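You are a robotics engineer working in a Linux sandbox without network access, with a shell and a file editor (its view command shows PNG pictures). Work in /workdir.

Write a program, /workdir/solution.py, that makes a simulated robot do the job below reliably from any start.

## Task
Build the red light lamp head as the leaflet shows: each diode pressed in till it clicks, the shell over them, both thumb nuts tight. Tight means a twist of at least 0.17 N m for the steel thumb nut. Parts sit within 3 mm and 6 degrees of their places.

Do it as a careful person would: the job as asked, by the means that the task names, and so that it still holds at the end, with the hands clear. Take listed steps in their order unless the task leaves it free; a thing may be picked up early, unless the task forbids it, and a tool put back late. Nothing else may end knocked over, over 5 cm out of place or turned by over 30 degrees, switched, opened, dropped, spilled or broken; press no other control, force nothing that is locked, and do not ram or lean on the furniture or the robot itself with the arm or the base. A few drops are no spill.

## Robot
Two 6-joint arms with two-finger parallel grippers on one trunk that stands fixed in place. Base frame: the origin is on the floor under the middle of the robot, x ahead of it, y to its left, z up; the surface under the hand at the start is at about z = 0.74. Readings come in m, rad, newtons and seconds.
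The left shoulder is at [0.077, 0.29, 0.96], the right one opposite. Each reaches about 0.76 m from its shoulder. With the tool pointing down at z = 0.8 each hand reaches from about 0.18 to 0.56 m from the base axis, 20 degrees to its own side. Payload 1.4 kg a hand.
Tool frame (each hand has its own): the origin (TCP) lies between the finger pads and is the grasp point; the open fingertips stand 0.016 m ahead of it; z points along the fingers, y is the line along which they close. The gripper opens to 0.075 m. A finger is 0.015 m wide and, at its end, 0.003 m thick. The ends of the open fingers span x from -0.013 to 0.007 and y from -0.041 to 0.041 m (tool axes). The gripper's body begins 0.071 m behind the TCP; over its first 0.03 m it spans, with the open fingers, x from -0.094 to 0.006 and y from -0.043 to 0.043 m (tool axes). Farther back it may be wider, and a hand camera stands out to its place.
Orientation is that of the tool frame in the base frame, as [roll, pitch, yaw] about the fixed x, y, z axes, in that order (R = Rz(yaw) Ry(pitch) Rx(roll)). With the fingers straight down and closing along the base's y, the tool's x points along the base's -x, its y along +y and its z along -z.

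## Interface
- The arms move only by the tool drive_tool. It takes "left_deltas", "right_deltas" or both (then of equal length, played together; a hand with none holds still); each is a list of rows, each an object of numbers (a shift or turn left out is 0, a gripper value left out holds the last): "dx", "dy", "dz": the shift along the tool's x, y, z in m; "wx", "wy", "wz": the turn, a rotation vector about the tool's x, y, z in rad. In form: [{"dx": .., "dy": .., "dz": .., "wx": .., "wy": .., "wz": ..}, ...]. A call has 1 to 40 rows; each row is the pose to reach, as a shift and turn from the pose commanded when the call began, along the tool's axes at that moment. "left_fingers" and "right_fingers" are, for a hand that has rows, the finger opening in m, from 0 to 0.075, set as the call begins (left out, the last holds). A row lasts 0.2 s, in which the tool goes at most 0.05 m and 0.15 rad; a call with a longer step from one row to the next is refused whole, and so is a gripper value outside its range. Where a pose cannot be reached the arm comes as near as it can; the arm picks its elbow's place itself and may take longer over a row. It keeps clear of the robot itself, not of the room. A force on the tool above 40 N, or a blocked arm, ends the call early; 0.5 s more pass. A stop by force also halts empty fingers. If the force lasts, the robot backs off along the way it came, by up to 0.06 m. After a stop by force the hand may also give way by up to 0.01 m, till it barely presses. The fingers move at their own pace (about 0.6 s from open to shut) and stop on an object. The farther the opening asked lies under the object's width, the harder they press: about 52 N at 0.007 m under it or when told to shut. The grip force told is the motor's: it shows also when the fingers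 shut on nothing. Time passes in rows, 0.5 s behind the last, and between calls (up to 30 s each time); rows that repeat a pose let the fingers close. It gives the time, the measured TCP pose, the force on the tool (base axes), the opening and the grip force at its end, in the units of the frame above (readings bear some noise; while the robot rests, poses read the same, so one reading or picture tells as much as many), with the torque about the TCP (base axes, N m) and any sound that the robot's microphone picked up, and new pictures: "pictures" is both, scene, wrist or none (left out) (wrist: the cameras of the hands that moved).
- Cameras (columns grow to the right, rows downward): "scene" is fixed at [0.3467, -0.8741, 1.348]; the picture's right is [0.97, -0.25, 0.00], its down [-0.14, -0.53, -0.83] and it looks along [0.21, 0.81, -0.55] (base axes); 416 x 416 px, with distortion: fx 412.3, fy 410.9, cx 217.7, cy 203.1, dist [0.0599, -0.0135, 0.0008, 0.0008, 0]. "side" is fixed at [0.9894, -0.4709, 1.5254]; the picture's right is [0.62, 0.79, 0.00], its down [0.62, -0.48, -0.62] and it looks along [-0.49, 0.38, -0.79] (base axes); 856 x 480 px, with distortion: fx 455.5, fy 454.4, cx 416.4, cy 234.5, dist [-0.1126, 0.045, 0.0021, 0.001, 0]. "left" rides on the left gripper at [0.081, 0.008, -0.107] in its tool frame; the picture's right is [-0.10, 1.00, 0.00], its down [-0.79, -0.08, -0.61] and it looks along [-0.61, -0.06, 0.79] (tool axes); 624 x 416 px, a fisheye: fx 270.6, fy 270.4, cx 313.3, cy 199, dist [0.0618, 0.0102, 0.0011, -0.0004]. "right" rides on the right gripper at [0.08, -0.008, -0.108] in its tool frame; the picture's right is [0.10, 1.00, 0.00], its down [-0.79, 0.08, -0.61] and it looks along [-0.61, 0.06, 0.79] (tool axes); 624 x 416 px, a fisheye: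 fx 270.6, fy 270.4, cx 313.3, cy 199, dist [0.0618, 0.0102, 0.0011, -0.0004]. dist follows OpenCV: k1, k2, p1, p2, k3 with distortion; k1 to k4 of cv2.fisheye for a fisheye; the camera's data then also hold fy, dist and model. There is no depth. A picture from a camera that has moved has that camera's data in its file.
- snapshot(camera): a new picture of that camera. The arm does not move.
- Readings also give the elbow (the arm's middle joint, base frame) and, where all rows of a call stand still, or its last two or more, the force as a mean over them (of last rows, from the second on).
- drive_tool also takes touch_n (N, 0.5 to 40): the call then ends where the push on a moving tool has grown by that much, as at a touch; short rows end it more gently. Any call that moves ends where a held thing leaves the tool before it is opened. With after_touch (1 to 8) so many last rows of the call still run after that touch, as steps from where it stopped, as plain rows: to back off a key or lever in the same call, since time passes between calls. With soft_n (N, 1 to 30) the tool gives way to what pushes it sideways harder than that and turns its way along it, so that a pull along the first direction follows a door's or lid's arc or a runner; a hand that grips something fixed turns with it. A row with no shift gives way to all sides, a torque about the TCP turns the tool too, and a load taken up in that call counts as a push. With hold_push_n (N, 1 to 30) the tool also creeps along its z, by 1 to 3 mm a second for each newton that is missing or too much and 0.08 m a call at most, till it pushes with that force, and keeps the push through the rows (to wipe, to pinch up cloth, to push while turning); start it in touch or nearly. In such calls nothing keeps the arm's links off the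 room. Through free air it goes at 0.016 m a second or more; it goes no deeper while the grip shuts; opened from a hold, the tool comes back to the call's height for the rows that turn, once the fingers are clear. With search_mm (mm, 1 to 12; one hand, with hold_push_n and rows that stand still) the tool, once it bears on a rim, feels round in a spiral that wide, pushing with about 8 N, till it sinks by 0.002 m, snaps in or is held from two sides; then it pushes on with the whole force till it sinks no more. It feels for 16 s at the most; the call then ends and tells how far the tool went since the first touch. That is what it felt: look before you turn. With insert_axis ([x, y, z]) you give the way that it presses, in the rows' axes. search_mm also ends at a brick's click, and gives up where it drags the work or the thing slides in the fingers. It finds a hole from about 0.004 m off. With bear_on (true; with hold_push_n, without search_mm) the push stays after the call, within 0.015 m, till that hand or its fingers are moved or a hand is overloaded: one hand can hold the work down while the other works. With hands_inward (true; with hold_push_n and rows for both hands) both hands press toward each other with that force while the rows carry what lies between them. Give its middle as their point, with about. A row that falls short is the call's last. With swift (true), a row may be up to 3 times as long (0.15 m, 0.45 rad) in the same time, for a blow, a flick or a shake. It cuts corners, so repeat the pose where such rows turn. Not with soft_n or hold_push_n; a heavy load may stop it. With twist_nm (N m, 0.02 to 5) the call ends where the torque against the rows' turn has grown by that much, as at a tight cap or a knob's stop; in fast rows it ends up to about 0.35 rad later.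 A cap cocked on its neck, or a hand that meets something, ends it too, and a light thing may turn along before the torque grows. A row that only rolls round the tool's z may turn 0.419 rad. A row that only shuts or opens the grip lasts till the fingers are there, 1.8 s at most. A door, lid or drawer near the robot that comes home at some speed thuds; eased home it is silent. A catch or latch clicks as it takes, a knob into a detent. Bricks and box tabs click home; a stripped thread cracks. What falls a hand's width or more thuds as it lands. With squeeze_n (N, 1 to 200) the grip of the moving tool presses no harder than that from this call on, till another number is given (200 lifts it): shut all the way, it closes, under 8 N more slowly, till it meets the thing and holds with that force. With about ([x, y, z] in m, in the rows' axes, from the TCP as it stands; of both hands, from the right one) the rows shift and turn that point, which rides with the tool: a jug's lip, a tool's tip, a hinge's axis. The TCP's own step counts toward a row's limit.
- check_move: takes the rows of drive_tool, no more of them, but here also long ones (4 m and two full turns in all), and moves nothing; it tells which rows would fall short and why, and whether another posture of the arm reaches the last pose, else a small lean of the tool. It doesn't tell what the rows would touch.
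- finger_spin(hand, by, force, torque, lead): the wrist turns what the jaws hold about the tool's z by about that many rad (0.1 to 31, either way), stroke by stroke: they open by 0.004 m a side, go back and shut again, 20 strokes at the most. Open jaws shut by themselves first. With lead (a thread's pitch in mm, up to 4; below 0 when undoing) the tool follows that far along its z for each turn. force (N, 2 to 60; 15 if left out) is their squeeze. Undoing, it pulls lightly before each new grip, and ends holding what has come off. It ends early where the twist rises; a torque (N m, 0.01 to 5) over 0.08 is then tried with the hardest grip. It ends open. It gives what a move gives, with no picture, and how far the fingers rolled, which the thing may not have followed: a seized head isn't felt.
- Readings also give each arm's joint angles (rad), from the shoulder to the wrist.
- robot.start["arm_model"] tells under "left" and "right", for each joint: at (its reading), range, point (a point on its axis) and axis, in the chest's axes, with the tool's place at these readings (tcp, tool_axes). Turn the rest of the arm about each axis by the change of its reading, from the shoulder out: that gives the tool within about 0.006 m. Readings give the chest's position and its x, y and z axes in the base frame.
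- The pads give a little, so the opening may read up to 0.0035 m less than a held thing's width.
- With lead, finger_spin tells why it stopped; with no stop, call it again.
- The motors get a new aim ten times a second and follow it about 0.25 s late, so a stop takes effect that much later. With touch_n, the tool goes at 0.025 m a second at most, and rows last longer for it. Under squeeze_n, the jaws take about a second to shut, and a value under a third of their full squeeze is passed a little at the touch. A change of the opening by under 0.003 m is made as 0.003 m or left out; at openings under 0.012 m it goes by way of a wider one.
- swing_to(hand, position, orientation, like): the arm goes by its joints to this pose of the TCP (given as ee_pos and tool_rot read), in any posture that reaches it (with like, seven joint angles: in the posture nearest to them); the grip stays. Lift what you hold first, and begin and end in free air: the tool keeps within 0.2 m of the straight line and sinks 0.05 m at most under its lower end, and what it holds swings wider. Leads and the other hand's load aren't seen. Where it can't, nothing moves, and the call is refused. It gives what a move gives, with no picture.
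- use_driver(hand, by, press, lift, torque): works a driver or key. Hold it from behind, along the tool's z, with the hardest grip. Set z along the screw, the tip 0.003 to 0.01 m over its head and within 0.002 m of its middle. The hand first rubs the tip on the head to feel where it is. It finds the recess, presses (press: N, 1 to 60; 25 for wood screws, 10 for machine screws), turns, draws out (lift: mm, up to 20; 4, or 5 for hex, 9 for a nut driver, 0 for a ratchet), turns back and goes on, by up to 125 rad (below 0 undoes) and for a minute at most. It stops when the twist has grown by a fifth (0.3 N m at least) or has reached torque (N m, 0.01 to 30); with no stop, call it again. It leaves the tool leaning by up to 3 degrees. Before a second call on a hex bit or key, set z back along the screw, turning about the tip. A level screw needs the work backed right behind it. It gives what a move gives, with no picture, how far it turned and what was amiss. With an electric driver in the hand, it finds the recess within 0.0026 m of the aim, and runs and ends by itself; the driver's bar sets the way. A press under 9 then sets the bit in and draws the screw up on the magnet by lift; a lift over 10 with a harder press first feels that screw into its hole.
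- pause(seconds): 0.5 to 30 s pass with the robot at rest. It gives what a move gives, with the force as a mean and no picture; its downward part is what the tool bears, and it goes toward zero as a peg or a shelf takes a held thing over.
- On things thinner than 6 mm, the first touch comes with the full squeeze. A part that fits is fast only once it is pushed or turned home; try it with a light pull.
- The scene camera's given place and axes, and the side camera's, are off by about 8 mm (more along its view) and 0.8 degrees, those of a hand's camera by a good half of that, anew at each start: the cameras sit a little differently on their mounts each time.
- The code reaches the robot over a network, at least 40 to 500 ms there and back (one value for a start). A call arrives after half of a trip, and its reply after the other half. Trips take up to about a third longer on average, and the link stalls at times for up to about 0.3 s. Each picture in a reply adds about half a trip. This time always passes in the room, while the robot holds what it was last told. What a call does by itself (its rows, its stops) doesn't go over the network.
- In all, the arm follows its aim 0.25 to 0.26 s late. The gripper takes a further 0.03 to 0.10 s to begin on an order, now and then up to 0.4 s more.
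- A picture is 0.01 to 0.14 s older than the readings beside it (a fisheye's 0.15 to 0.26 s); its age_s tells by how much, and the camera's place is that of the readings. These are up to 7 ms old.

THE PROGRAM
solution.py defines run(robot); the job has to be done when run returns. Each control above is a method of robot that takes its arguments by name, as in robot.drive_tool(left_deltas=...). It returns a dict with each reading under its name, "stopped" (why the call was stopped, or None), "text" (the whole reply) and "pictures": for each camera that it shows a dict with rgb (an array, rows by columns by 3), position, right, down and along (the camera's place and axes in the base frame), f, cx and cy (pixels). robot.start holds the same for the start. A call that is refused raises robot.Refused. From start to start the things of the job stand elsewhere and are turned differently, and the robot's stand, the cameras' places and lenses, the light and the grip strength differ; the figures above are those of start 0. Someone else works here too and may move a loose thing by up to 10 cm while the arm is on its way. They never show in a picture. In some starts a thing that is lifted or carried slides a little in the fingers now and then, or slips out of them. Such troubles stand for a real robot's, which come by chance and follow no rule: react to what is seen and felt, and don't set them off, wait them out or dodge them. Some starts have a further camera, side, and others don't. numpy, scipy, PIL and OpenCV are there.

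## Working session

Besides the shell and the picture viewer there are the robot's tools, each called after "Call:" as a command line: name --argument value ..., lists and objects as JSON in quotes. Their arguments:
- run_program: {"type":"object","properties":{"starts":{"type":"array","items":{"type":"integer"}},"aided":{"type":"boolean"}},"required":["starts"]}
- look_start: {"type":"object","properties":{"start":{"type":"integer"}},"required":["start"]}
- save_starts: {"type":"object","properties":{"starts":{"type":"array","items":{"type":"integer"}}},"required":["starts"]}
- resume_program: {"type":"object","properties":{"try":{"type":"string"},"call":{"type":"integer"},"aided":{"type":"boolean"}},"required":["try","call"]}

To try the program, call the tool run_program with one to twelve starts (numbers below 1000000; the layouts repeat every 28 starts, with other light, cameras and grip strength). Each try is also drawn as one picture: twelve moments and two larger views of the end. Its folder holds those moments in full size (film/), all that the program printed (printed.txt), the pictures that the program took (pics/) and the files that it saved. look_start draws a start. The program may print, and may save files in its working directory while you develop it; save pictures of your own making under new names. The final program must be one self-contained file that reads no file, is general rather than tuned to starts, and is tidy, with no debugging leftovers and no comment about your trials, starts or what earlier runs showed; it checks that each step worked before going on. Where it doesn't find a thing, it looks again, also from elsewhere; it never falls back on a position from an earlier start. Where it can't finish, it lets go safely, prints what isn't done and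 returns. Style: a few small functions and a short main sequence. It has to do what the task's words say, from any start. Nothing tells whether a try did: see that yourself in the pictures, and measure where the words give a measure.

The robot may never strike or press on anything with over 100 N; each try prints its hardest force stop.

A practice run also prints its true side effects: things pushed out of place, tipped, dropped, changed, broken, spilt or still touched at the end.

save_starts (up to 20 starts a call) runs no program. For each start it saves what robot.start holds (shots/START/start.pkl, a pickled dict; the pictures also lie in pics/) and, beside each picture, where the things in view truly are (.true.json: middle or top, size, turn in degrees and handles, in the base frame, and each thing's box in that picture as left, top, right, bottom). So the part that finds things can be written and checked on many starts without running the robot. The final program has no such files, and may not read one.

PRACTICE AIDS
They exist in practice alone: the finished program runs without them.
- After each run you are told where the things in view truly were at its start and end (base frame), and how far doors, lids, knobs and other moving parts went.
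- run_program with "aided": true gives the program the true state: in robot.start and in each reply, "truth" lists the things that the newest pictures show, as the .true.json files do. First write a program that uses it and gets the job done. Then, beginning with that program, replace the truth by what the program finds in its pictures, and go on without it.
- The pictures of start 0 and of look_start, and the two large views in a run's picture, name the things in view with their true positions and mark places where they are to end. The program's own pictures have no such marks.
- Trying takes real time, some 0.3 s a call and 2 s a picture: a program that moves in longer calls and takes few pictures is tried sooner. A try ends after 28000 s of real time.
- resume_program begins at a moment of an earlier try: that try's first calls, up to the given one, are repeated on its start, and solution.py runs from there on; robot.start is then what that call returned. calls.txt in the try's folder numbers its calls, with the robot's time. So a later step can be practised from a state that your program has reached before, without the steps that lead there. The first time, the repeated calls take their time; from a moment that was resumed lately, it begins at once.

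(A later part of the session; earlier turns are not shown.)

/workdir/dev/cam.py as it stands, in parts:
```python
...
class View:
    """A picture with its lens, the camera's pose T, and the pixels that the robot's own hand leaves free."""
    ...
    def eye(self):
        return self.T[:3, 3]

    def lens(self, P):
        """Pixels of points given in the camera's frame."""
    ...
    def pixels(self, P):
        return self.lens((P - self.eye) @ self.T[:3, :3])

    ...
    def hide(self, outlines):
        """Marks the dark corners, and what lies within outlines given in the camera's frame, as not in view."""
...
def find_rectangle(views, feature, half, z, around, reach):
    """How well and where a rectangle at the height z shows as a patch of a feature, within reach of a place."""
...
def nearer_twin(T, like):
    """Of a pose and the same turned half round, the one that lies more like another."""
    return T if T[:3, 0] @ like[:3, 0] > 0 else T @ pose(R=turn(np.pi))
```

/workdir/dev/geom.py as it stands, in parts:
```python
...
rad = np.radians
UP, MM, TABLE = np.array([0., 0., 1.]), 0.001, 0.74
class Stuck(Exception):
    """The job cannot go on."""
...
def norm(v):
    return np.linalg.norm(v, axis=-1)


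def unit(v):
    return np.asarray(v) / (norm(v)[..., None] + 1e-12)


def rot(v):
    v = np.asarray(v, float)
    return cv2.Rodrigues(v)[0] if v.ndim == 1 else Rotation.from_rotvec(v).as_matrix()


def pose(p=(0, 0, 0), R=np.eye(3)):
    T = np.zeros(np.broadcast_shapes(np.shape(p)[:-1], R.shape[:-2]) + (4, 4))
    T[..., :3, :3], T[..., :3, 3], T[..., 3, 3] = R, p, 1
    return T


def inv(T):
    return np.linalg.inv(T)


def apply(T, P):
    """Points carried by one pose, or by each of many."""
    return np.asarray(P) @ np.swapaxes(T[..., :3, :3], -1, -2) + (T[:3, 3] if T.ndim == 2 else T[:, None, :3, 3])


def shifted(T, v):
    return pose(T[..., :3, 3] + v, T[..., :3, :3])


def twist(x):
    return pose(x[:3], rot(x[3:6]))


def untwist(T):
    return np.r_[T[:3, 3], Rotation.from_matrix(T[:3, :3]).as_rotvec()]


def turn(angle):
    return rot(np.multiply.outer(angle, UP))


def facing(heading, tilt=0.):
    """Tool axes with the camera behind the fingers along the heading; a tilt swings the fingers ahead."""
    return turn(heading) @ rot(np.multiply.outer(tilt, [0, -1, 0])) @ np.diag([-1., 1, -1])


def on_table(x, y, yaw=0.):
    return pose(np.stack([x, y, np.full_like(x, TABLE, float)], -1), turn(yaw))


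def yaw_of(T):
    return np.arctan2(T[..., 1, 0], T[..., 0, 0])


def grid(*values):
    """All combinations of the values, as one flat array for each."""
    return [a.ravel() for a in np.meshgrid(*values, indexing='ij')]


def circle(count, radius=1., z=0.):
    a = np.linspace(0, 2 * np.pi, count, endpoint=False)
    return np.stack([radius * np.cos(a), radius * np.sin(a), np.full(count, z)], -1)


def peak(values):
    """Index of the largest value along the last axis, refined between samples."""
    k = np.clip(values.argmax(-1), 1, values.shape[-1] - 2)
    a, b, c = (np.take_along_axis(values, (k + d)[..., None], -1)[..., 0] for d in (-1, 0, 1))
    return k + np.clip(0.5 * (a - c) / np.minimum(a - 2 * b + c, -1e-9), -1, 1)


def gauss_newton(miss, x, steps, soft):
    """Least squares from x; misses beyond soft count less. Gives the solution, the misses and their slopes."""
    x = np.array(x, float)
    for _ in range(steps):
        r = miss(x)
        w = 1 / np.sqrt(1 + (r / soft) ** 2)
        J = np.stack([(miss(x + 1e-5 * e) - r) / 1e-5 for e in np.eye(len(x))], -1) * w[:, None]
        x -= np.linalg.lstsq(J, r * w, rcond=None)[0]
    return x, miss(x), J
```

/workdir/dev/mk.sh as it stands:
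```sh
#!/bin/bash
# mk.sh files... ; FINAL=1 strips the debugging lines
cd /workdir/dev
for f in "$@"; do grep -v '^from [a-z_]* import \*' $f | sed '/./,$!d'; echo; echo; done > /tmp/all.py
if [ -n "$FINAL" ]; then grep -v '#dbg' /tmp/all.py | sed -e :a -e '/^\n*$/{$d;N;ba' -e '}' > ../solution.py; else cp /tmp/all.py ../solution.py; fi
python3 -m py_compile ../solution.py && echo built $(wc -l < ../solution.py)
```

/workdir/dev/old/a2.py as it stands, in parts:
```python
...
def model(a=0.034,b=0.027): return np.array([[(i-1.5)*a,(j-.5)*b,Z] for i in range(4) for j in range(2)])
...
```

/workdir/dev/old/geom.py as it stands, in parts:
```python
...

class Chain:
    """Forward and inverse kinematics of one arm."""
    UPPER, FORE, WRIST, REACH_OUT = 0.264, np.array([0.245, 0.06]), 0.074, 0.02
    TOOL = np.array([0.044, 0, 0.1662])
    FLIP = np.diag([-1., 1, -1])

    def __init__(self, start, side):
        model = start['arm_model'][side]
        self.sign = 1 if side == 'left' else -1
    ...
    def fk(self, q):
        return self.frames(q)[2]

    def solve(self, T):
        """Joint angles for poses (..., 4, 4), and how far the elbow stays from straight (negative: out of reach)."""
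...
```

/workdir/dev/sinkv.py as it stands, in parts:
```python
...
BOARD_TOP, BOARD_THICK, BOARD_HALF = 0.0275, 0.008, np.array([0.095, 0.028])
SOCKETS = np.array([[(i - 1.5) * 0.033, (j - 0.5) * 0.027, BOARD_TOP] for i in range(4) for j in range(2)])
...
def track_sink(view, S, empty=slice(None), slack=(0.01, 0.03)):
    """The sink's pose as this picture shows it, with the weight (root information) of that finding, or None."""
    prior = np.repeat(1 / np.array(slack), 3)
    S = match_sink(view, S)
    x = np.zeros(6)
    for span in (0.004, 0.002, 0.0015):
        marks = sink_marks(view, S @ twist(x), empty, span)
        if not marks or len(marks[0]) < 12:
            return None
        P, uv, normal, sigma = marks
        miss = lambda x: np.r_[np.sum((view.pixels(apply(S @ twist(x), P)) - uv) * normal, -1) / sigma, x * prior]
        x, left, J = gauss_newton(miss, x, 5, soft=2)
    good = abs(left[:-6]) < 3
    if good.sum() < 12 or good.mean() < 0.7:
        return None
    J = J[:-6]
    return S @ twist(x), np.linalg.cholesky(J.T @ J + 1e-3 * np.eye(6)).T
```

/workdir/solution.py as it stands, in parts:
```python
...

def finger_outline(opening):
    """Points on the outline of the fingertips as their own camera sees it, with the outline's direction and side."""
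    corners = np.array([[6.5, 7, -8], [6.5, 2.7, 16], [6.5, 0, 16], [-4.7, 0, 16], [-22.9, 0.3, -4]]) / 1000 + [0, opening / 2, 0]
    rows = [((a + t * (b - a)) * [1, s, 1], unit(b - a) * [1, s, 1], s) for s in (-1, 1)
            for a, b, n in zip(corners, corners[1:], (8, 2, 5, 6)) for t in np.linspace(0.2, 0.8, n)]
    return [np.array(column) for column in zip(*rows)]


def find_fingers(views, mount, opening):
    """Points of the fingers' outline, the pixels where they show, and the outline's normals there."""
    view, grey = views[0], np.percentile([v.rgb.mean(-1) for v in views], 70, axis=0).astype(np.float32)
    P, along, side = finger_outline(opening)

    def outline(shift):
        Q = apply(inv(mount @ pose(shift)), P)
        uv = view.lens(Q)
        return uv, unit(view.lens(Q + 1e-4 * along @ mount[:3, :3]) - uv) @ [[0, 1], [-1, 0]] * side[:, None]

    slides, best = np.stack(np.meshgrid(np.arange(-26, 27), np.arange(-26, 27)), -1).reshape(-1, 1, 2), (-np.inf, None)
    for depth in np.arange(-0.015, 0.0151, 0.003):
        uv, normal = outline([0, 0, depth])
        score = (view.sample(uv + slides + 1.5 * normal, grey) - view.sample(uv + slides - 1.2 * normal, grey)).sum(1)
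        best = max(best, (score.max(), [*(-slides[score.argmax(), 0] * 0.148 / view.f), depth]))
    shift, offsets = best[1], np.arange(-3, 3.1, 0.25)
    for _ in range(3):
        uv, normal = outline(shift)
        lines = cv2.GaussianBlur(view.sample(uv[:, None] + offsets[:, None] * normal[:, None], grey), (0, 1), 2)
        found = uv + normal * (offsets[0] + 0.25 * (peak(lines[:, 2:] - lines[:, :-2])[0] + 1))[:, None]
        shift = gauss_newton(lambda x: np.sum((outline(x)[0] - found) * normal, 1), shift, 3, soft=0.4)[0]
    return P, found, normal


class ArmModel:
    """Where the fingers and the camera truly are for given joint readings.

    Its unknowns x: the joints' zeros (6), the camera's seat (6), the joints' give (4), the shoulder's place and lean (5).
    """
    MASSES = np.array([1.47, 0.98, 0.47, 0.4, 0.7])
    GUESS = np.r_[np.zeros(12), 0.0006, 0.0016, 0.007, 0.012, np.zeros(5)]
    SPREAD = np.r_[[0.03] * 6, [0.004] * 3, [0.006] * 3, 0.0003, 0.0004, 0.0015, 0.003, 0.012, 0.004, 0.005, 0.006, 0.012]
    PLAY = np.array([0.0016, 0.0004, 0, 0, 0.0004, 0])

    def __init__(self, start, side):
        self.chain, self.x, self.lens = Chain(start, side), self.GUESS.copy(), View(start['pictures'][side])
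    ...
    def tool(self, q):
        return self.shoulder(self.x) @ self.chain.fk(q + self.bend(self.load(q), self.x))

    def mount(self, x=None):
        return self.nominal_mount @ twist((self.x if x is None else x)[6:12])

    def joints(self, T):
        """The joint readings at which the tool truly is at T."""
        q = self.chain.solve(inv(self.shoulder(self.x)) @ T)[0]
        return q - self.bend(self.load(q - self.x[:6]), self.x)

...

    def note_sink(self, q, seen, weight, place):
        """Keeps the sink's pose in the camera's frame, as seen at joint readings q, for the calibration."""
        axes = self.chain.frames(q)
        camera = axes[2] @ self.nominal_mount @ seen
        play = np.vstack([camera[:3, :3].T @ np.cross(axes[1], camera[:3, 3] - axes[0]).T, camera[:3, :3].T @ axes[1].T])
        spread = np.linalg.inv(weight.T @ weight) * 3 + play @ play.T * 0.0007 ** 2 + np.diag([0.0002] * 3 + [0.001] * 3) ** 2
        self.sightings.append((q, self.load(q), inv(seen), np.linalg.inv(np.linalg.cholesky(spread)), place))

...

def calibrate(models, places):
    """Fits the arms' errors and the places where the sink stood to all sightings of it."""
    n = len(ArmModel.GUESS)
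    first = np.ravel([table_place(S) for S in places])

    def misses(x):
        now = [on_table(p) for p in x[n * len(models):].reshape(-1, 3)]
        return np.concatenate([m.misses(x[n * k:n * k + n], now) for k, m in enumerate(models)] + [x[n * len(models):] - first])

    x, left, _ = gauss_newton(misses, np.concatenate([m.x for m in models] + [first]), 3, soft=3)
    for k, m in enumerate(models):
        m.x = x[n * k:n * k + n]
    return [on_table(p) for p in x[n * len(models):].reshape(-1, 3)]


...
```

```bash
cd /workdir/dev; cat > room.py <<'EOF'
from sinkv import *

# ---------------------------------------------------------------- the things and the hand as solids

# Each solid in mm: middle along x, half length, half width, corner radius, foot, top, wall (0: full).
SOLIDS = {'sink': [(0, 95, 28, 0, 0, 27.5, 0), (-78, 5, 5, 5, 0, 54, 0), (78, 5, 5, 5, 0, 54, 0)],
          'tray': [(0, 110, 65, 14, 0, 12.5, 2.5), (0, 110, 65, 14, 0, 4, 0), (0, 89, 43, 0, 0, 13, 0)],
          'dish': [(0, 115, 85, 14, 0, 12, 2.5), (0, 115, 85, 14, 0, 4, 0)],
          'shell': [(0, 95, 28, 0, -7, 7, 0)],
          'nut': [(0, 12.3, 12.3, 12.3, -7, 7, 0)],
          'diode': [(0, 8, 8, 8, -5.5, 12, 0), (0, 3.5, 3.5, 3.5, -12.5, 0, 0)]}
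LEAFLET_X, TRUNK_X = 0.67, 0.12
TIP, OPEN = 0.016, 0.075
# A finger's sections in mm: z, where it ends toward -x, and its thickness. Toward +x it ends at FINGER_BACK.
FINGER = np.array([(16, -4.7, 2.7), (13, -7.4, 3.2), (9, -11, 4), (4, -15.6, 4.8), (-2, -21, 6), (-8, -26.5, 7),
                   (-20, -37, 15), (-34, -50, 26), (-55, -70, 30)]) * MM
FINGER_BACK = 0.0065
BODY = np.array([(x, s * y, z) for x, y, z in [(-93, 45, -53), (-50, 45, -55), (-94, 45, -100), (88, 25, -88), (110, 25, -125)]
                 for s in (-1, 0, 1)]) * MM


def finger_points(opening):
    return np.array([(x, s * (opening / 2 + y), z) for z, end, thick in FINGER for x in np.linspace(end, FINGER_BACK, 5)
                     for y in (0, thick) for s in (-1, 1)])


def hand_points(opening):
    return np.r_[finger_points(opening), BODY]


def hand_outlines(opening):
    """The outlines of the fingers and of the gripper's body as the hand's camera sees them."""
    finger = np.array([(FINGER_BACK, thick, z) for z, _, thick in FINGER] + [(end, 0, z) for z, end, _ in FINGER[::-1]]
                      + [(FINGER_BACK, 0, TIP)]) + [0, opening / 2, 0]
    return [finger, finger * [1, -1, 1], np.array([(6.5, -75, -52), (6.5, 75, -52), (6.5, 75, -140), (6.5, -75, -140)]) * MM]


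class Thing:
    def __init__(self, kind, T, colour=None):
        self.kind, self.T, self.colour, self.tries = kind, T, colour, 0

    @property
    def at(self):
        return self.T[:3, 3]

    def distance(self, P):
        x, y, z = (apply(inv(self.T), P) / MM).T
        nearest = np.inf
        for middle, length, width, radius, foot, top, wall in SOLIDS[self.kind]:
            a, b = abs(x - middle) - length + radius, abs(y) - width + radius
            a = np.hypot(np.maximum(a, 0), np.maximum(b, 0)) + np.minimum(np.maximum(a, b), 0) - radius
            a, b = abs(a + wall / 2) - wall / 2 if wall else a, np.maximum(z - top, foot - z)
            nearest = np.minimum(nearest, np.hypot(np.maximum(a, 0), np.maximum(b, 0)) + np.minimum(np.maximum(a, b), 0))
        return nearest * MM

    def corners(self, count=24):
        """Points round the foot and the top of its solids, in its own frame."""
        around = circle(count) @ turn(np.pi / count)
        return np.concatenate([np.sign(around) * [length - radius, width - radius, 0] + around * radius + [middle, 0, z]
                               for middle, length, width, radius, foot, top, _ in SOLIDS[self.kind] for z in (foot, top)]) * MM


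def clearance(things, poses, points, enough=0.03):
    """How near the points, carried by each of the poses, come to the table, the leaflet, the trunk and the things."""
    P = apply(poses, points)
    height = P[..., 2] - TABLE
    gaps = np.minimum(height, np.minimum(LEAFLET_X + 0.25 * height - P[..., 0], P[..., 0] - TRUNK_X))
    for thing in things:
        low, high = (f(apply(thing.T, thing.corners(8)), 0) for f in (np.min, np.max))
        near = (P[..., 2] < high[2] + enough) & (abs(P[..., :2] - (low + high)[:2] / 2) < (high - low)[:2] / 2 + enough).all(-1)
        gaps[near] = np.minimum(gaps[near], thing.distance(P[near]))
    return np.minimum(gaps.min(-1), enough)
EOF
cat > model.py <<'EOF'
from room import *

# ---------------------------------------------------------------- the arms' geometry and its calibration

def read_pose(reply, side):
    return pose(reply[side + '_ee_pos'], Rotation.from_euler('xyz', reply[side + '_tool_rot']).as_matrix())


EOF
python3 - <<'EOF'
g = open('old/geom.py').read(); a = open('old/arm.py').read()
chain = g[g.index('class Chain'):g.index('def gauss_newton')]
rest = a[a.index('def finger_outline'):a.index('def on_table')]
rest = rest.replace("peak(lines[:, 2:] - lines[:, :-2])[0]", "peak(lines[:, 2:] - lines[:, :-2])").replace("3, soft=0.4)", "3, 0.4)")
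rest = rest.replace("Its unknowns x: the joints' zeros (6), the camera's seat (6), the joints' give (4), the shoulder's place and lean (5).", "Its unknowns x: the joints' zeros (6), the camera's seat (6), the joints' give (4), the shoulder's place and lean (5).")
rest = rest.replace("    def note_sink(self, q, seen, weight, place):", "    def note_sink(self, q, seen, weight, place):")
rest += '''def calibrate(models, places):
    """Fits the arms' errors and the places where the sink stood to all sightings of it."""
    n = len(ArmModel.GUESS)
    first = np.ravel([[S[0, 3], S[1, 3], yaw_of(S)] for S in places])
    stands = lambda x: on_table(*x[n * len(models):].reshape(-1, 3).T)
    misses = lambda x: np.concatenate([m.misses(x[n * k:n * k + n], stands(x)) for k, m in enumerate(models)] + [x[n * len(models):] - first])
    x = gauss_newton(misses, np.concatenate([m.x for m in models] + [first]), 3, 3)[0]
    for k, m in enumerate(models):
        m.x = x[n * k:n * k + n]
    return list(stands(x))
'''
open('model.py', 'a').write(chain + rest)
EOF
cat > arm.py <<'EOF'
from model import *

# ---------------------------------------------------------------- moving and looking

class Arm:
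    """One arm, moved and read in true poses, among the known things."""

    def __init__(self, robot, side, things):
        self.robot, self.side, self.things, self.model = robot, side, things, ArmModel(robot.start, side)
        self.chain, self.load = self.model.chain, np.zeros((0, 3))
        self.q = self.chain.solve(read_pose(robot.start, side))[0]
        self.note(robot.start)
        self.aim = self.read

    def note(self, reply):
        self.reply, self.read = reply, read_pose(reply, self.side)
        motors = self.chain.solve(self.read)[0]
        self.q = np.clip(self.q, motors - self.model.PLAY, motors + self.model.PLAY)
        self.opening, self.force = reply[self.side + '_opening'], np.array(reply[self.side + '_ft_force'])
        trace(self, reply)  #dbg
        return reply

    @property
    def T(self):
        return self.model.tool(self.q)

    def drive(self, aims, fingers=None, **options):
        """Sends poses in the motors' own terms."""
        if fingers is not None:
            options[self.side + '_fingers'] = float(np.clip(fingers, 0, OPEN))
        for rows in (aims[k:k + 40] for k in range(0, len(aims), 40)):
            options[self.side + '_deltas'] = [dict(zip(('dx', 'dy', 'dz', 'wx', 'wy', 'wz'), untwist(inv(self.aim) @ T).tolist())) for T in rows]
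            reply = self.note(self.robot.drive_tool(**options))
            self.aim = self.read if reply['stopped'] or 'hold_push_n' in options else rows[-1]
            if reply['stopped']:
                break
        return reply

    def move(self, T, pace=0.02, **options):
        """Goes straight to a pose."""
        goal = self.chain.fk(self.model.joints(T))
        step = untwist(inv(self.aim) @ goal)
        n = int(max(norm(step[:3]) / pace, norm(step[3:]) / 0.1)) + 1
        return self.drive([self.aim @ twist(step * k / n) for k in range(1, n + 1)] + [goal], **options)

    def travel(self, T, **options):
        """Goes by the joints to a pose in free air, in an arch that is high enough to pass the things."""
        q0, q1, points = self.q, self.model.joints(T), np.r_[hand_points(self.opening), self.load]
        s = np.linspace(0, 1, 25)[:, None]
        for lift in (0, 0.06, 0.12, 0.2, 0.3, 0.45):
            way = lambda s: q0 + (q1 - q0) * s - np.eye(6)[1] * lift * np.sin(np.pi * s) ** 0.7
            poses = np.array([self.model.tool(q) for q in way(s * 0.999)])
            gaps = clearance(self.things, poses, points)
            if (gaps > np.minimum(0.028, np.minimum(gaps[0] + 0.1 * s, gaps[-1] + 0.1 * (1 - s)))[:, 0] - 0.002).all():
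                break
        steps = np.array([untwist(inv(a) @ b) for a, b in zip(poses, poses[1:])])
        rows = np.r_[0, np.cumsum(np.maximum(norm(steps[:, :3]) / 0.035, norm(steps[:, 3:]) / 0.12) + 0.01)]
        at = np.interp(np.linspace(0, rows[-1], int(rows[-1]) + 2), rows, s[:, 0])[1:-1, None]
        return self.drive([self.chain.fk(q) for q in [*way(at), q1, q1]], **options)

    def settle(self, T, within=0.0007, tries=5):
        """Works off what the joints' friction leaves of the way to T."""
        for _ in range(tries):
            miss = T[:3, 3] - self.T[:3, 3]
            if norm(miss) < within:
                break
            self.drive([shifted(self.aim, 0.5 * np.clip(miss, -0.004, 0.004))])

    def grip(self, opening, **options):
        return self.drive([self.aim] * 3, opening, **options)

    def look(self):
        reply = self.robot.snapshot(camera=self.side)
        view = View(reply['pictures'][self.side])
        view.T = self.T @ self.model.mount()
        view.hide(apply(inv(self.model.mount()), P) for P in hand_outlines(self.opening))
        trace_view(view, reply, self)  #dbg
        return view

    def park(self):
        self.travel(pose([0.2, 0.42 * self.chain.sign, 0.95], facing(0)), fingers=OPEN)

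    def rate(self, poses, points, wanted, without=()):
        """A cost of each pose, for nearness to the joints' limits and for less than the wanted clearance."""
        room, cost = self.model.room(poses), np.full(len(poses), np.inf)
        reached = room > 0.03
        gaps = clearance([t for t in self.things if t not in without], poses[reached], points, wanted)
        cost[reached] = np.where(gaps > wanted / 5, 3 * (1 - gaps / wanted) ** 2, np.inf) + np.maximum(0.2 - room[reached], 0) * 3
        return cost

    def effort(self, poses):
        return abs(self.chain.solve(poses)[0] - self.q).max(-1)

    def look_at(self, point, earlier=(), distance=0.17):
        """A picture of a point from about this distance, from a side other than that of the earlier ones."""
        heading, tilt, x, z = grid(rad(np.arange(-180, 180, 15)), rad(np.arange(-30, 46, 10)), (0.03, -0.01), (0, 0.03, 0.06, 0.1))
        R = facing(heading + np.random.uniform(0, 0.25), tilt)
        poses = pose(point - np.einsum('nij,nj->ni', R, np.stack([x, 0 * x, z + distance - 0.115], -1)), R)
        sight = (poses @ self.model.mount())[:, :3, 3] - point
        alike = np.max([unit(sight) @ unit(view.eye - point) for view in earlier] + [0.6 + 0 * x], 0)
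        cost = 4 * alike + 8 * norm(sight) + 4 * np.maximum(0.75 - unit(sight)[:, 2], 0) + 0.15 * self.effort(poses)
        self.travel(best(poses, cost + self.rate(poses, hand_points(OPEN), 0.035), 'see a thing from near'), fingers=OPEN)
        return self.look()


def best(poses, cost, purpose):
    if not np.isfinite(cost).any():
        raise Stuck('the hand finds no pose to ' + purpose)
    return poses[cost.argmin()]
EOF
cat > calib.py <<'EOF'
from arm import *

# ---------------------------------------------------------------- step 1: find the heat sink, and calibrate on it

def spot_sink(views):
    """The sink's rough place in whichever pictures show it."""
    found = [find_rectangle([view], green, BOARD_HALF, BOARD_TOP, (0.45, -0.1), (0.2, 0.3)) for view in views]
    found = [S for score, S in sorted(found, key=lambda f: -f[0]) if score > 0.45]
    return min(found, key=lambda S: sum(norm(S[:3, 3] - other[:3, 3]) for other in found), default=None)


def calibration_poses(arm, S, count):
    """Poses as unlike as may be from which the hand's camera sees the sink, well above the table."""
    heading, tilt, roll = (np.random.uniform(-1, 1, (6000, 3)) * [2.6, 0.9, 0.25]).T
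    T = pose(S[:3, 3] + np.random.uniform([-0.22, -0.16, 0.095], [0.06, 0.16, 0.17], (6000, 3)),
             facing(heading, tilt) @ rot(np.outer(roll, [1, 0, 0])))
    camera = T @ arm.model.nominal_mount
    hand, seen = apply(T, np.r_[BODY, [[0, 0, 0]]]), apply(inv(camera), apply(S, SOCKETS))
    good = (arm.model.room(T) > 0.1) & (hand[..., 2].min(1) > TABLE + 0.09) & (hand[..., 0].max(1) < 0.6) \
        & (norm(seen).max(1) < 0.32) & (abs(arm.model.lens.lens(seen) - [312, 95]) < [170, 70]).all((1, 2)) \
        & (unit(camera[:, :3, 3] - S[:3, 3])[:, 2] > 0.45)
    found, chosen = arm.chain.solve(T[good])[0], [arm.q]
    for _ in range(min(count, len(found))):
        chosen.append(found[norm((found[:, None] - chosen) * [2, 2, 1.5, 1, 1, 0.6]).min(1).argmax()])
    return [arm.chain.fk(q) for q in sorted(chosen[1:], key=lambda q: q[5])]


def sight_sink(arm, S, count, place):
    """Looks at the sink from many poses and keeps what is seen for the calibration."""
    views = []
    for T in calibration_poses(arm, S, count):
        arm.travel(T, fingers=OPEN)
        views.append(arm.look())
        score, rough = find_rectangle(views[-1:], green, BOARD_HALF, BOARD_TOP, S[:2, 3], (0.08, 0.08))
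        found = score > 0.4 and track_sink(views[-1], nearer_twin(rough, S))
        if found:
            arm.model.note_sink(arm.q, inv(views[-1].T) @ found[0], found[1], place)
    return views
EOF
cat > xlog.py <<'EOF'
import pickle, time
np.set_printoptions(precision=1, suppress=True, linewidth=200)
LOG, VIEWS, TAG, T0 = [], [], [''], time.time()


def say(*a):
    print(*a, file=open('notes.txt', 'a'))


def trace(arm, r):
    LOG.append(dict(side=arm.side, tag=TAG[0], aim=getattr(arm, 'aim', None), T=arm.T, q=arm.q, force=arm.force, opening=arm.opening, clock=r['clock']))
    extra = [l for l in r['text'].split('\n') if not l.startswith(('left', 'right', 'chest', 'clock', 'taken'))]
    if r['stopped'] or extra: say('   [t=%.1f %s]' % (r['clock'], TAG[0]), [l.split('; the commanded')[0] for l in extra])


def trace_view(view, r, arm):
    view.truth, view.tag, view.n, view.tool, view.q, view.side, view.opening = r.get('truth'), TAG[0], len(VIEWS), arm.T, arm.q, arm.side, arm.opening
    view.clock = LOG[-1]['clock']
    VIEWS.append(view)


def dump(**kw):
    V = [dict(v.__dict__, rgb=v.rgb.astype(np.uint8), free=np.packbits(v.free > 0.5)) for v in VIEWS]
    pickle.dump((LOG, V, kw), open('log.pkl', 'wb'))
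EOF
cat > ld.py <<'EOF'
import pickle, sys, glob, time
from cam import *
np.set_printoptions(precision=1, suppress=True, linewidth=200)
def load(run):
    LOG, V, kw = pickle.load(open('/workdir/runs/%s/log.pkl' % run, 'rb'))
    views = []
    for d in V:
        v = View.__new__(View); v.__dict__.update(d)
        v.rgb = v.rgb.astype(np.float32); v.free = np.unpackbits(v.free)[:v.rgb.size // 3].reshape(v.rgb.shape[:2]).astype(np.float32)
        views.append(v)
    return LOG, views, kw
def runs(prefix):
    return sorted((p.split('/')[-2] for p in glob.glob('/workdir/runs/%s*/log.pkl' % prefix)), key=lambda r: (r[:3], int(r.split('start')[1])))
def save(ims, cols, name='m'):
    ims = [np.clip(i, 0, 255).astype(np.uint8) for i in ims]
    ims += [ims[0] * 0] * (-len(ims) % cols)
    cv2.imwrite('/workdir/v/%s.png' % name, np.vstack([np.hstack(ims[i:i + cols]) for i in range(0, len(ims), cols)])[..., ::-1])
EOF
cat > x1.py <<'EOF'
def run(robot):
    np.random.seed(0)
    things = []
    L, R = Arm(robot, 'left', things), Arm(robot, 'right', things)
    S = spot_sink([View(p) for p in robot.start['pictures'].values()])
    things.append(Thing('sink', S))
    TAG[0] = 'cal'
    for arm, other in ((R, L), (L, R)):
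        other.park()
        views = sight_sink(arm, S, 8, 0)
        arm.model.fingers = find_fingers(views, arm.model.nominal_mount, arm.opening)
    S, = calibrate([L.model, R.model], [S])
    things[0].T = S
    say('cal', time.time() - T0, [(len(a.model.sightings), a.model.misses(a.model.x, [S]).std().round(2)) for a in (L, R)])
    known = {}
    for arm, spots, name in ((L, [(0.4, 0.0), (0.56, 0.0), (0.56, 0.2), (0.4, 0.2)], 'diode'), (R, [(0.42, -0.2), (0.56, -0.2), (0.56, -0.38), (0.42, -0.38)], 'nut')):
        TAG[0] = 'survey ' + name
        views = []
        for p in spots: views.append(arm.look_at([*p, TABLE], distance=0.24))
        found = {tuple(t['centre']): t for v in views for t in v.truth if t['name'].endswith((name, 'shell' if name == 'nut' else name))}
        for k, (c, t) in enumerate(sorted(found.items())):
            TAG[0] = 'close %s %d' % (name, k); known[TAG[0]] = t
            views = []
            for _ in range(3): views.append(arm.look_at(np.array(c), views, 0.21 if 'shell' in t['name'] else 0.17))
        arm.park()
        say(name, time.time() - T0)
    dump(S=S, models=(L.model.x, R.model.x), known=known)
EOF
./mk.sh geom.py cam.py sinkv.py room.py model.py arm.py calib.py xlog.py x1.py
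```

```text
built 723
```

Call:
run_program --starts '[2]' --aided true

```text
start 2: the program ran to its end; ended at 208 s after 118 calls; force stops 0; side effects: none; picture: runs/023_start2/film.png
truly, at the start (base frame, m): lamp heat sink middle [0.468, -0.046, 0.767], turned 172.0 degrees; lamp shell middle [0.5, -0.242, 0.751], turned 0.0 degrees; red diode middle [0.498, 0.203, 0.756], turned -118.0 degrees; black diode middle [0.395, 0.14, 0.756], turned -48.0 degrees; black diode middle [0.44, 0.097, 0.752], turned -92.0 degrees; red diode middle [0.552, 0.24, 0.748], turned -170.0 degrees; red diode middle [0.501, 0.097, 0.756], turned -147.0 degrees; black diode middle [0.396, 0.19, 0.756], turned -83.0 degrees; black diode middle [0.564, 0.127, 0.759], turned -90.0 degrees; red diode middle [0.564, 0.173, 0.759], turned -90.0 degrees; steel thumb nut middle [0.534, -0.15, 0.747], turned 61.0 degrees; steel thumb nut middle [0.54, -0.316, 0.751], turned -90.0 degrees; diode tray middle [0.495, 0.15, 0.746], turned -90.0 degrees; shell tray middle [0.5, -0.27, 0.746], turned -90.0 degrees
truly, at the end (base frame, m): lamp heat sink middle [0.468, -0.046, 0.767], turned 172.0 degrees; lamp shell middle [0.5, -0.242, 0.751], turned 0.0 degrees; red diode middle [0.498, 0.203, 0.756], turned -118.0 degrees; black diode middle [0.395, 0.14, 0.756], turned -48.0 degrees; black diode middle [0.44, 0.097, 0.752], turned -92.0 degrees; red diode middle [0.552, 0.24, 0.748], turned -170.0 degrees; red diode middle [0.501, 0.097, 0.756], turned -147.0 degrees; black diode middle [0.396, 0.19, 0.756], turned -83.0 degrees; black diode middle [0.564, 0.127, 0.759], turned -90.0 degrees; red diode middle [0.564, 0.173, 0.759], turned -90.0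 degrees; steel thumb nut middle [0.534, -0.15, 0.747], turned 61.0 degrees; steel thumb nut middle [0.54, -0.316, 0.751], turned -90.0 degrees; shell tray middle [0.5, -0.27, 0.746], turned -90.0 degrees; diode tray middle [0.495, 0.15, 0.746], turned -90.0 degrees
```

```bash
cd /workdir; cat runs/023_start2/notes.txt; cd dev; cat > a1.py <<'EOF'
from ld import *
LOG, V, kw = load(sys.argv[1])
V = [v for v in V if v.tag.startswith('survey')] + [v for v in V if v.tag.startswith('close')][:4]
save([cv2.resize(v.rgb * (0.45 + 0.55 * v.free[..., None]), None, fx=0.7, fy=0.7, interpolation=cv2.INTER_AREA) for v in V], 4)
EOF
python3 a1.py 023_start2
```

```text
cal 68.62698602676392 [(8, np.float64(4.07)), (8, np.float64(0.84))]
diode 163.59655046463013
nut 208.38371562957764
```

View /workdir/v/m.png

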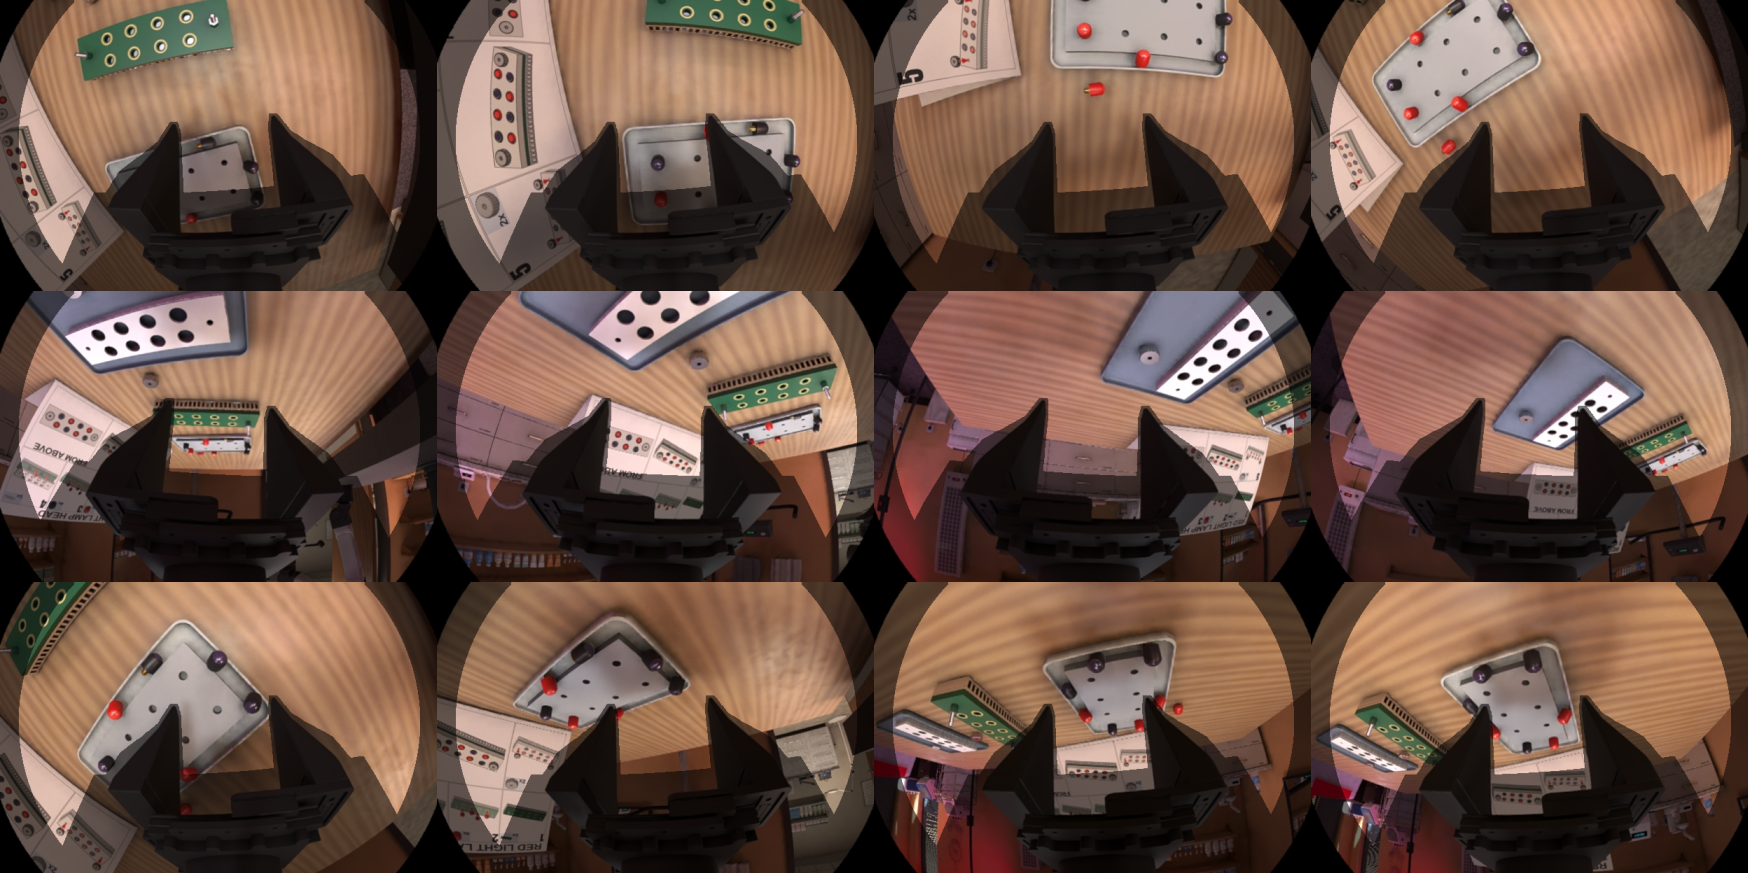

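```bash
cd /workdir/dev; cat > a2.py <<'EOF'
from ld import *
from calib import *
run = sys.argv[1]
LOG, V, kw = load(run)
st = pickle.load(open('../shots/%d/start.pkl' % (int(run.split('start')[1]) % 28), 'rb'))
S = spot_sink([View(p) for p in st['pictures'].values()])
models, ims = [], []
for side in ('left', 'right'):
    m = ArmModel(st, side); models.append(m)
    W = [v for v in V if v.tag == 'cal' and v.side == side]
    for v in W:
        score, rough = find_rectangle([v], green, BOARD_HALF, BOARD_TOP, S[:2, 3], (0.08, 0.08))
        f = track_sink(v, nearer_twin(rough, S))
        print(side, '%.2f' % score, f and untwist(inv(S) @ f[0]) * [1e3, 1e3, 1e3, 57, 57, 57], f and (np.sqrt(np.diag(np.linalg.inv(f[1].T @ f[1]))) * [1e3, 1e3, 1e3, 57, 57, 57]).round(2))
        if f:
            m.note_sink(v.q, inv(v.T) @ f[0], f[1], 0)
            im = v.rgb.copy()
            for p in v.pixels(apply(f[0], np.r_[SOCKETS, [[a * .095, b * .028, BOARD_TOP] for a in (-1, 1) for b in (-1, 1)]])): cv2.circle(im, tuple(p.round().astype(int)), 2, (255, 0, 255), -1)
            if side == 'left': ims.append(im[:230, 80:540])
    m.fingers = find_fingers(W, m.nominal_mount, 0.075)
S, = calibrate(models, [S])
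for m in models:
    r = m.misses(m.x, [S]); n = len(m.sightings) * 6
    print(r[:n].reshape(-1, 6)); print(r[n:-21].std(), r[-21:])
save(ims, 4)
EOF
python3 a2.py 023_start2
```

```text
left 0.72 [ -4.4   9.8 -14.7  -0.3   3.9   1.5] [0.1 0.2 0.2 0.4 0.2 0.1]
left 0.73 [-14.9   2.7 -17.9   0.3   4.    1.1] [0.2 0.4 0.5 0.3 0.2 0.1]
left 0.74 [-7.8 -7.5  3.5 -1.4  3.6  1.7] [0.2 0.5 0.2 0.2 0.1 0.3]
left 0.52 [-21.    9.4 -15.8   1.4   1.4   2.3] [9.6 1.6 2.  1.7 2.7 2.4]
left 0.79 [-8.6 -1.9  2.9 -1.3  3.8  2. ] [0.1 0.3 0.3 0.4 0.2 0.1]
left 0.60 [-36.6  14.8 -15.1   0.   -3.1  -0.8] [1.1 0.4 0.7 0.8 0.2 0.2]
left 0.72 [-13.5   9.6  -9.7  -0.9   3.9   1.6] [0.2 0.3 0.3 0.2 0.2 0.1]
left 0.76 [-14.9   1.   -6.2  -0.5   3.9   0.8] [0.1 0.2 0.2 0.5 0.2 0.1]
right 0.83 [ 0.5 -7.8 -5.  -0.7 -0.3 -0.6] [0.1 0.3 0.2 0.2 0.2 0.2]
right 0.70 [-7.3 -6.9 -7.9 -1.3  0.2 -0.3] [0.2 0.2 0.1 0.1 0.1 0.1]
right 0.79 [-2.7 -0.6  4.2  2.1 -0.8 -0. ] [0.3 0.2 0.5 0.4 0.2 0.1]
right 0.82 [-4.7 -2.6 -1.3  0.2 -0.1 -0.9] [0.3 0.5 0.2 0.2 0.1 0.3]
right 0.80 [-8.8 -1.8 -3.4  1.4 -0.5 -1.1] [0.5 0.1 0.2 0.2 0.1 0.1]
right 0.76 [-5.6 -0.4 -5.6 -1.8  0.1 -0. ] [0.1 0.3 0.4 0.4 0.3 0.1]
right 0.80 [-5.7  3.1 -4.5  1.6 -1.5 -0.2] [0.5 0.3 0.3 0.2 0.1 0.1]
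right 0.82 [-4.7 -0.7 -3.1 -1.3  0.2 -0.3] [0.1 0.2 0.2 0.3 0.2 0.1]
[[-0.1 -2.2 -0.4  5.3 -0.1  0.6]
 [-0.4  0.  -0.4  0.2  0.1  0.2]
 [ 0.1  1.3  0.  -1.5  0.  -0.7]
 [ 0.6 -0.5 -0.3  2.1  1.4 -0.8]
 [ 0.5 -1.7  1.3 -0.3 -0.3 -0.1]
 [11.7 -8.7  5.9 -5.9 38.6  1.4]
 [-0.9  1.3 -0.   2.5  1.1 -0.1]
 [-0.3  0.4 -1.1 -1.4 -0.3 -0.7]]
0.386288389742935 [ 0.6 -0.3 -0.6 -1.2  1.3  0.1 -0.7 -0.5 -0.4 -0.1 -0.3  0.2  0.4  0.2  0.5 -0.7 -0.5  0.7 -0.2  0.2  0.2]
[[-1.3 -0.9 -0.   0.9 -0.2 -0.3]
 [ 2.6  0.9 -0.9  0.4  1.5  0.7]
 [ 1.3  0.7  0.2 -1.8 -1.   0.9]
 [-0.1  0.7 -0.4  0.9 -0.8  0.6]
 [-1.   0.8 -0.4 -1.3 -0.9  1.8]
 [ 0.1 -0.6  1.1  1.6  1.8 -2. ]
 [-0.5 -0.2 -0.3 -3.3 -0.5 -0.3]
 [ 0.  -0.5  0.1  1.5  0.6 -1.4]]
0.41768880699808053 [-0.1  0.2 -0.3  0.6 -0.5 -1.2 -0.1  0.5  0.8  0.  -0.1  1.5 -1.6  0.1  1.1  0.5  0.5 -0.7  0.2  0.1 -0.1]
```

View /workdir/v/m.png

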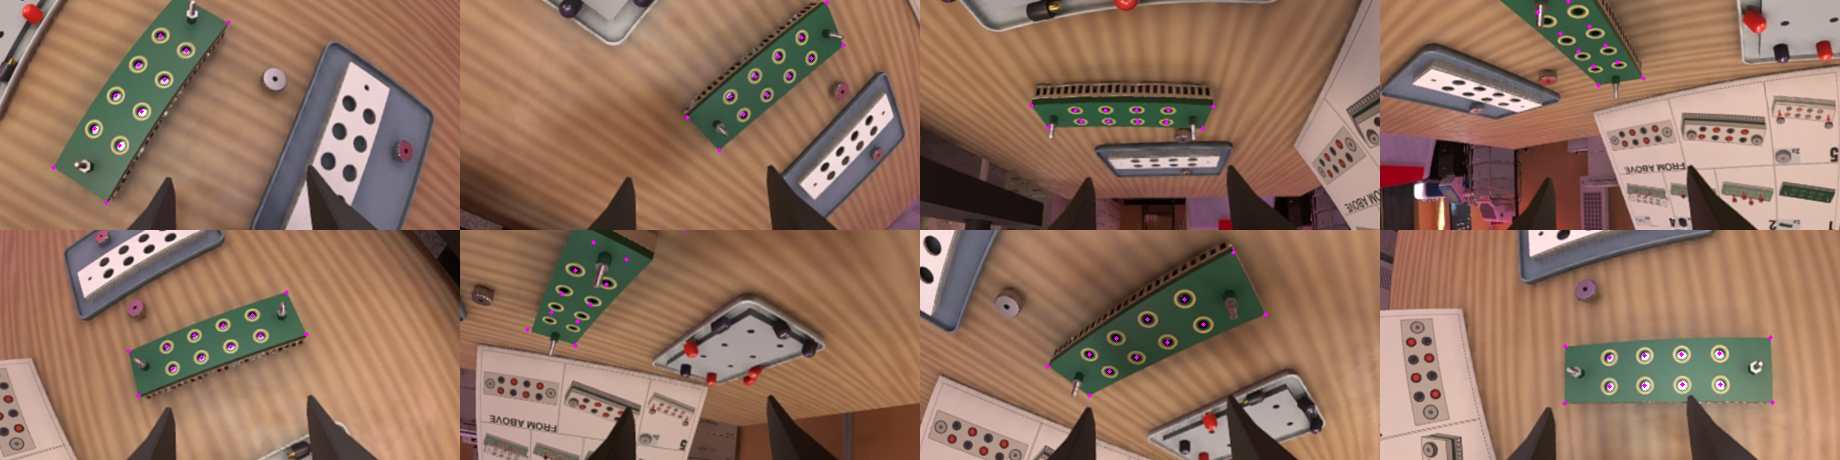

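```bash
cd /workdir/dev; python3 - <<'EOF'
s = open('calib.py').read()
s = s[:s.index('def sight_sink')] + '''def sight_sink(arm, S, count):
    views = []
    for T in calibration_poses(arm, S, count):
        arm.travel(T, fingers=OPEN)
        views.append(arm.look())
    return views


def note_sightings(arm, views, S, place, within):
    """Keeps for the calibration what the views show of the sink near S; gives how many showed it."""
    before = len(arm.model.sightings)
    for view in views:
        view.T = arm.model.tool(view.q) @ arm.model.mount()
        rough = find_rectangle([view], green, BOARD_HALF, BOARD_TOP, S[:2, 3], (0.04, 0.04))[1] if within > 0.02 else S
        found = track_sink(view, nearer_twin(rough, S))
        if found and norm(found[0][:3, 3] - S[:3, 3]) < within and norm(untwist(inv(S) @ found[0])[3:]) < 5 * within:
            arm.model.note_sink(view.q, inv(view.T) @ found[0], found[1], place)
    return len(arm.model.sightings) - before


def calibrate_arms(robot, arms, sink):
    """Finds the sink, and from many pictures of it how the hands and their cameras truly stand."""
    models = [arm.model for arm in arms]
    for _ in range(4):
        for arm in arms:
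            arm.park()
            arm.model.x = ArmModel.GUESS.copy()
        S = spot_sink([View(robot.snapshot(camera=name)['pictures'][name]) for name in robot.start['pictures'] if name in ('scene', 'side')]
                      + [arm.look() for arm in arms])
        if S is None:
            continue
        sink.T, views = S, []
        for arm in arms:
            views.append(sight_sink(arm, S, 8))
            arm.model.fingers = find_fingers(views[-1], arm.model.nominal_mount, arm.opening)
            arm.park()
        for within in (0.07, 0.012, 0.004):
            for model in models:
                model.sightings = []
            counts = [note_sightings(arm, own, sink.T, 0, within) for arm, own in zip(arms, views)]
            sink.T, = calibrate(models, [sink.T])
        say('cal', counts, [m.misses(m.x, [sink.T]).std().round(2) for m in models], sink.T[:2, 3] * 1e3, np.degrees(yaw_of(sink.T)))  #dbg
        if min(counts) >= 6 and max(model.misses(model.x, [sink.T]).std() for model in models) < 1.6:
            return
    raise Stuck('the heat sink was not found')
'''
open('calib.py', 'w').write(s)
s = open('sinkv.py').read()
s = s.replace("x, left, J = gauss_newton(miss, x, 5, soft=2)", "x, left, J = gauss_newton(miss, x, 5, 2)")
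s = s.replace("if good.sum() < 12 or good.mean() < 0.7:", "if good.sum() < 20 or good.mean() < 0.7 or np.sum(good & (sigma < 0.3)) < len(SOCKETS[empty]):")
open('sinkv.py', 'w').write(s)
s = open('arm.py').read()
s = s.replace("view.T = self.T @ self.model.mount()", "view.q, view.T = self.q, self.T @ self.model.mount()")
s = s.replace("def look_at(self, point, earlier=(), distance=0.17):", "def look_at(self, point, earlier=(), distance=0.17):")
s = s.replace("np.stack([x, 0 * x, z + distance - 0.115], -1)), R)", "np.stack([x - (distance - 0.17) * 0.6, 0 * x, z + distance * 0.85 - 0.095], -1)), R)")
s = s.replace("(0.03, -0.01), (0, 0.03, 0.06, 0.1))", "(0.02, -0.02), (0, 0.03, 0.06, 0.1))")
open('arm.py', 'w').write(s)
s = open('x1.py').read()
a, b = s.index("    S = spot_sink"), s.index("    known = {}")
s = s[:a] + '''    things.append(Thing('sink', on_table(0.48, -0.1)))
    TAG[0] = 'cal'
    calibrate_arms(robot, (R, L), things[0]); S = things[0].T
''' + s[b:]
s = s.replace("distance=0.24", "distance=0.25")
open('x1.py', 'w').write(s)
EOF
./mk.sh geom.py cam.py sinkv.py room.py model.py arm.py calib.py xlog.py x1.py
```

```text
built 750
```

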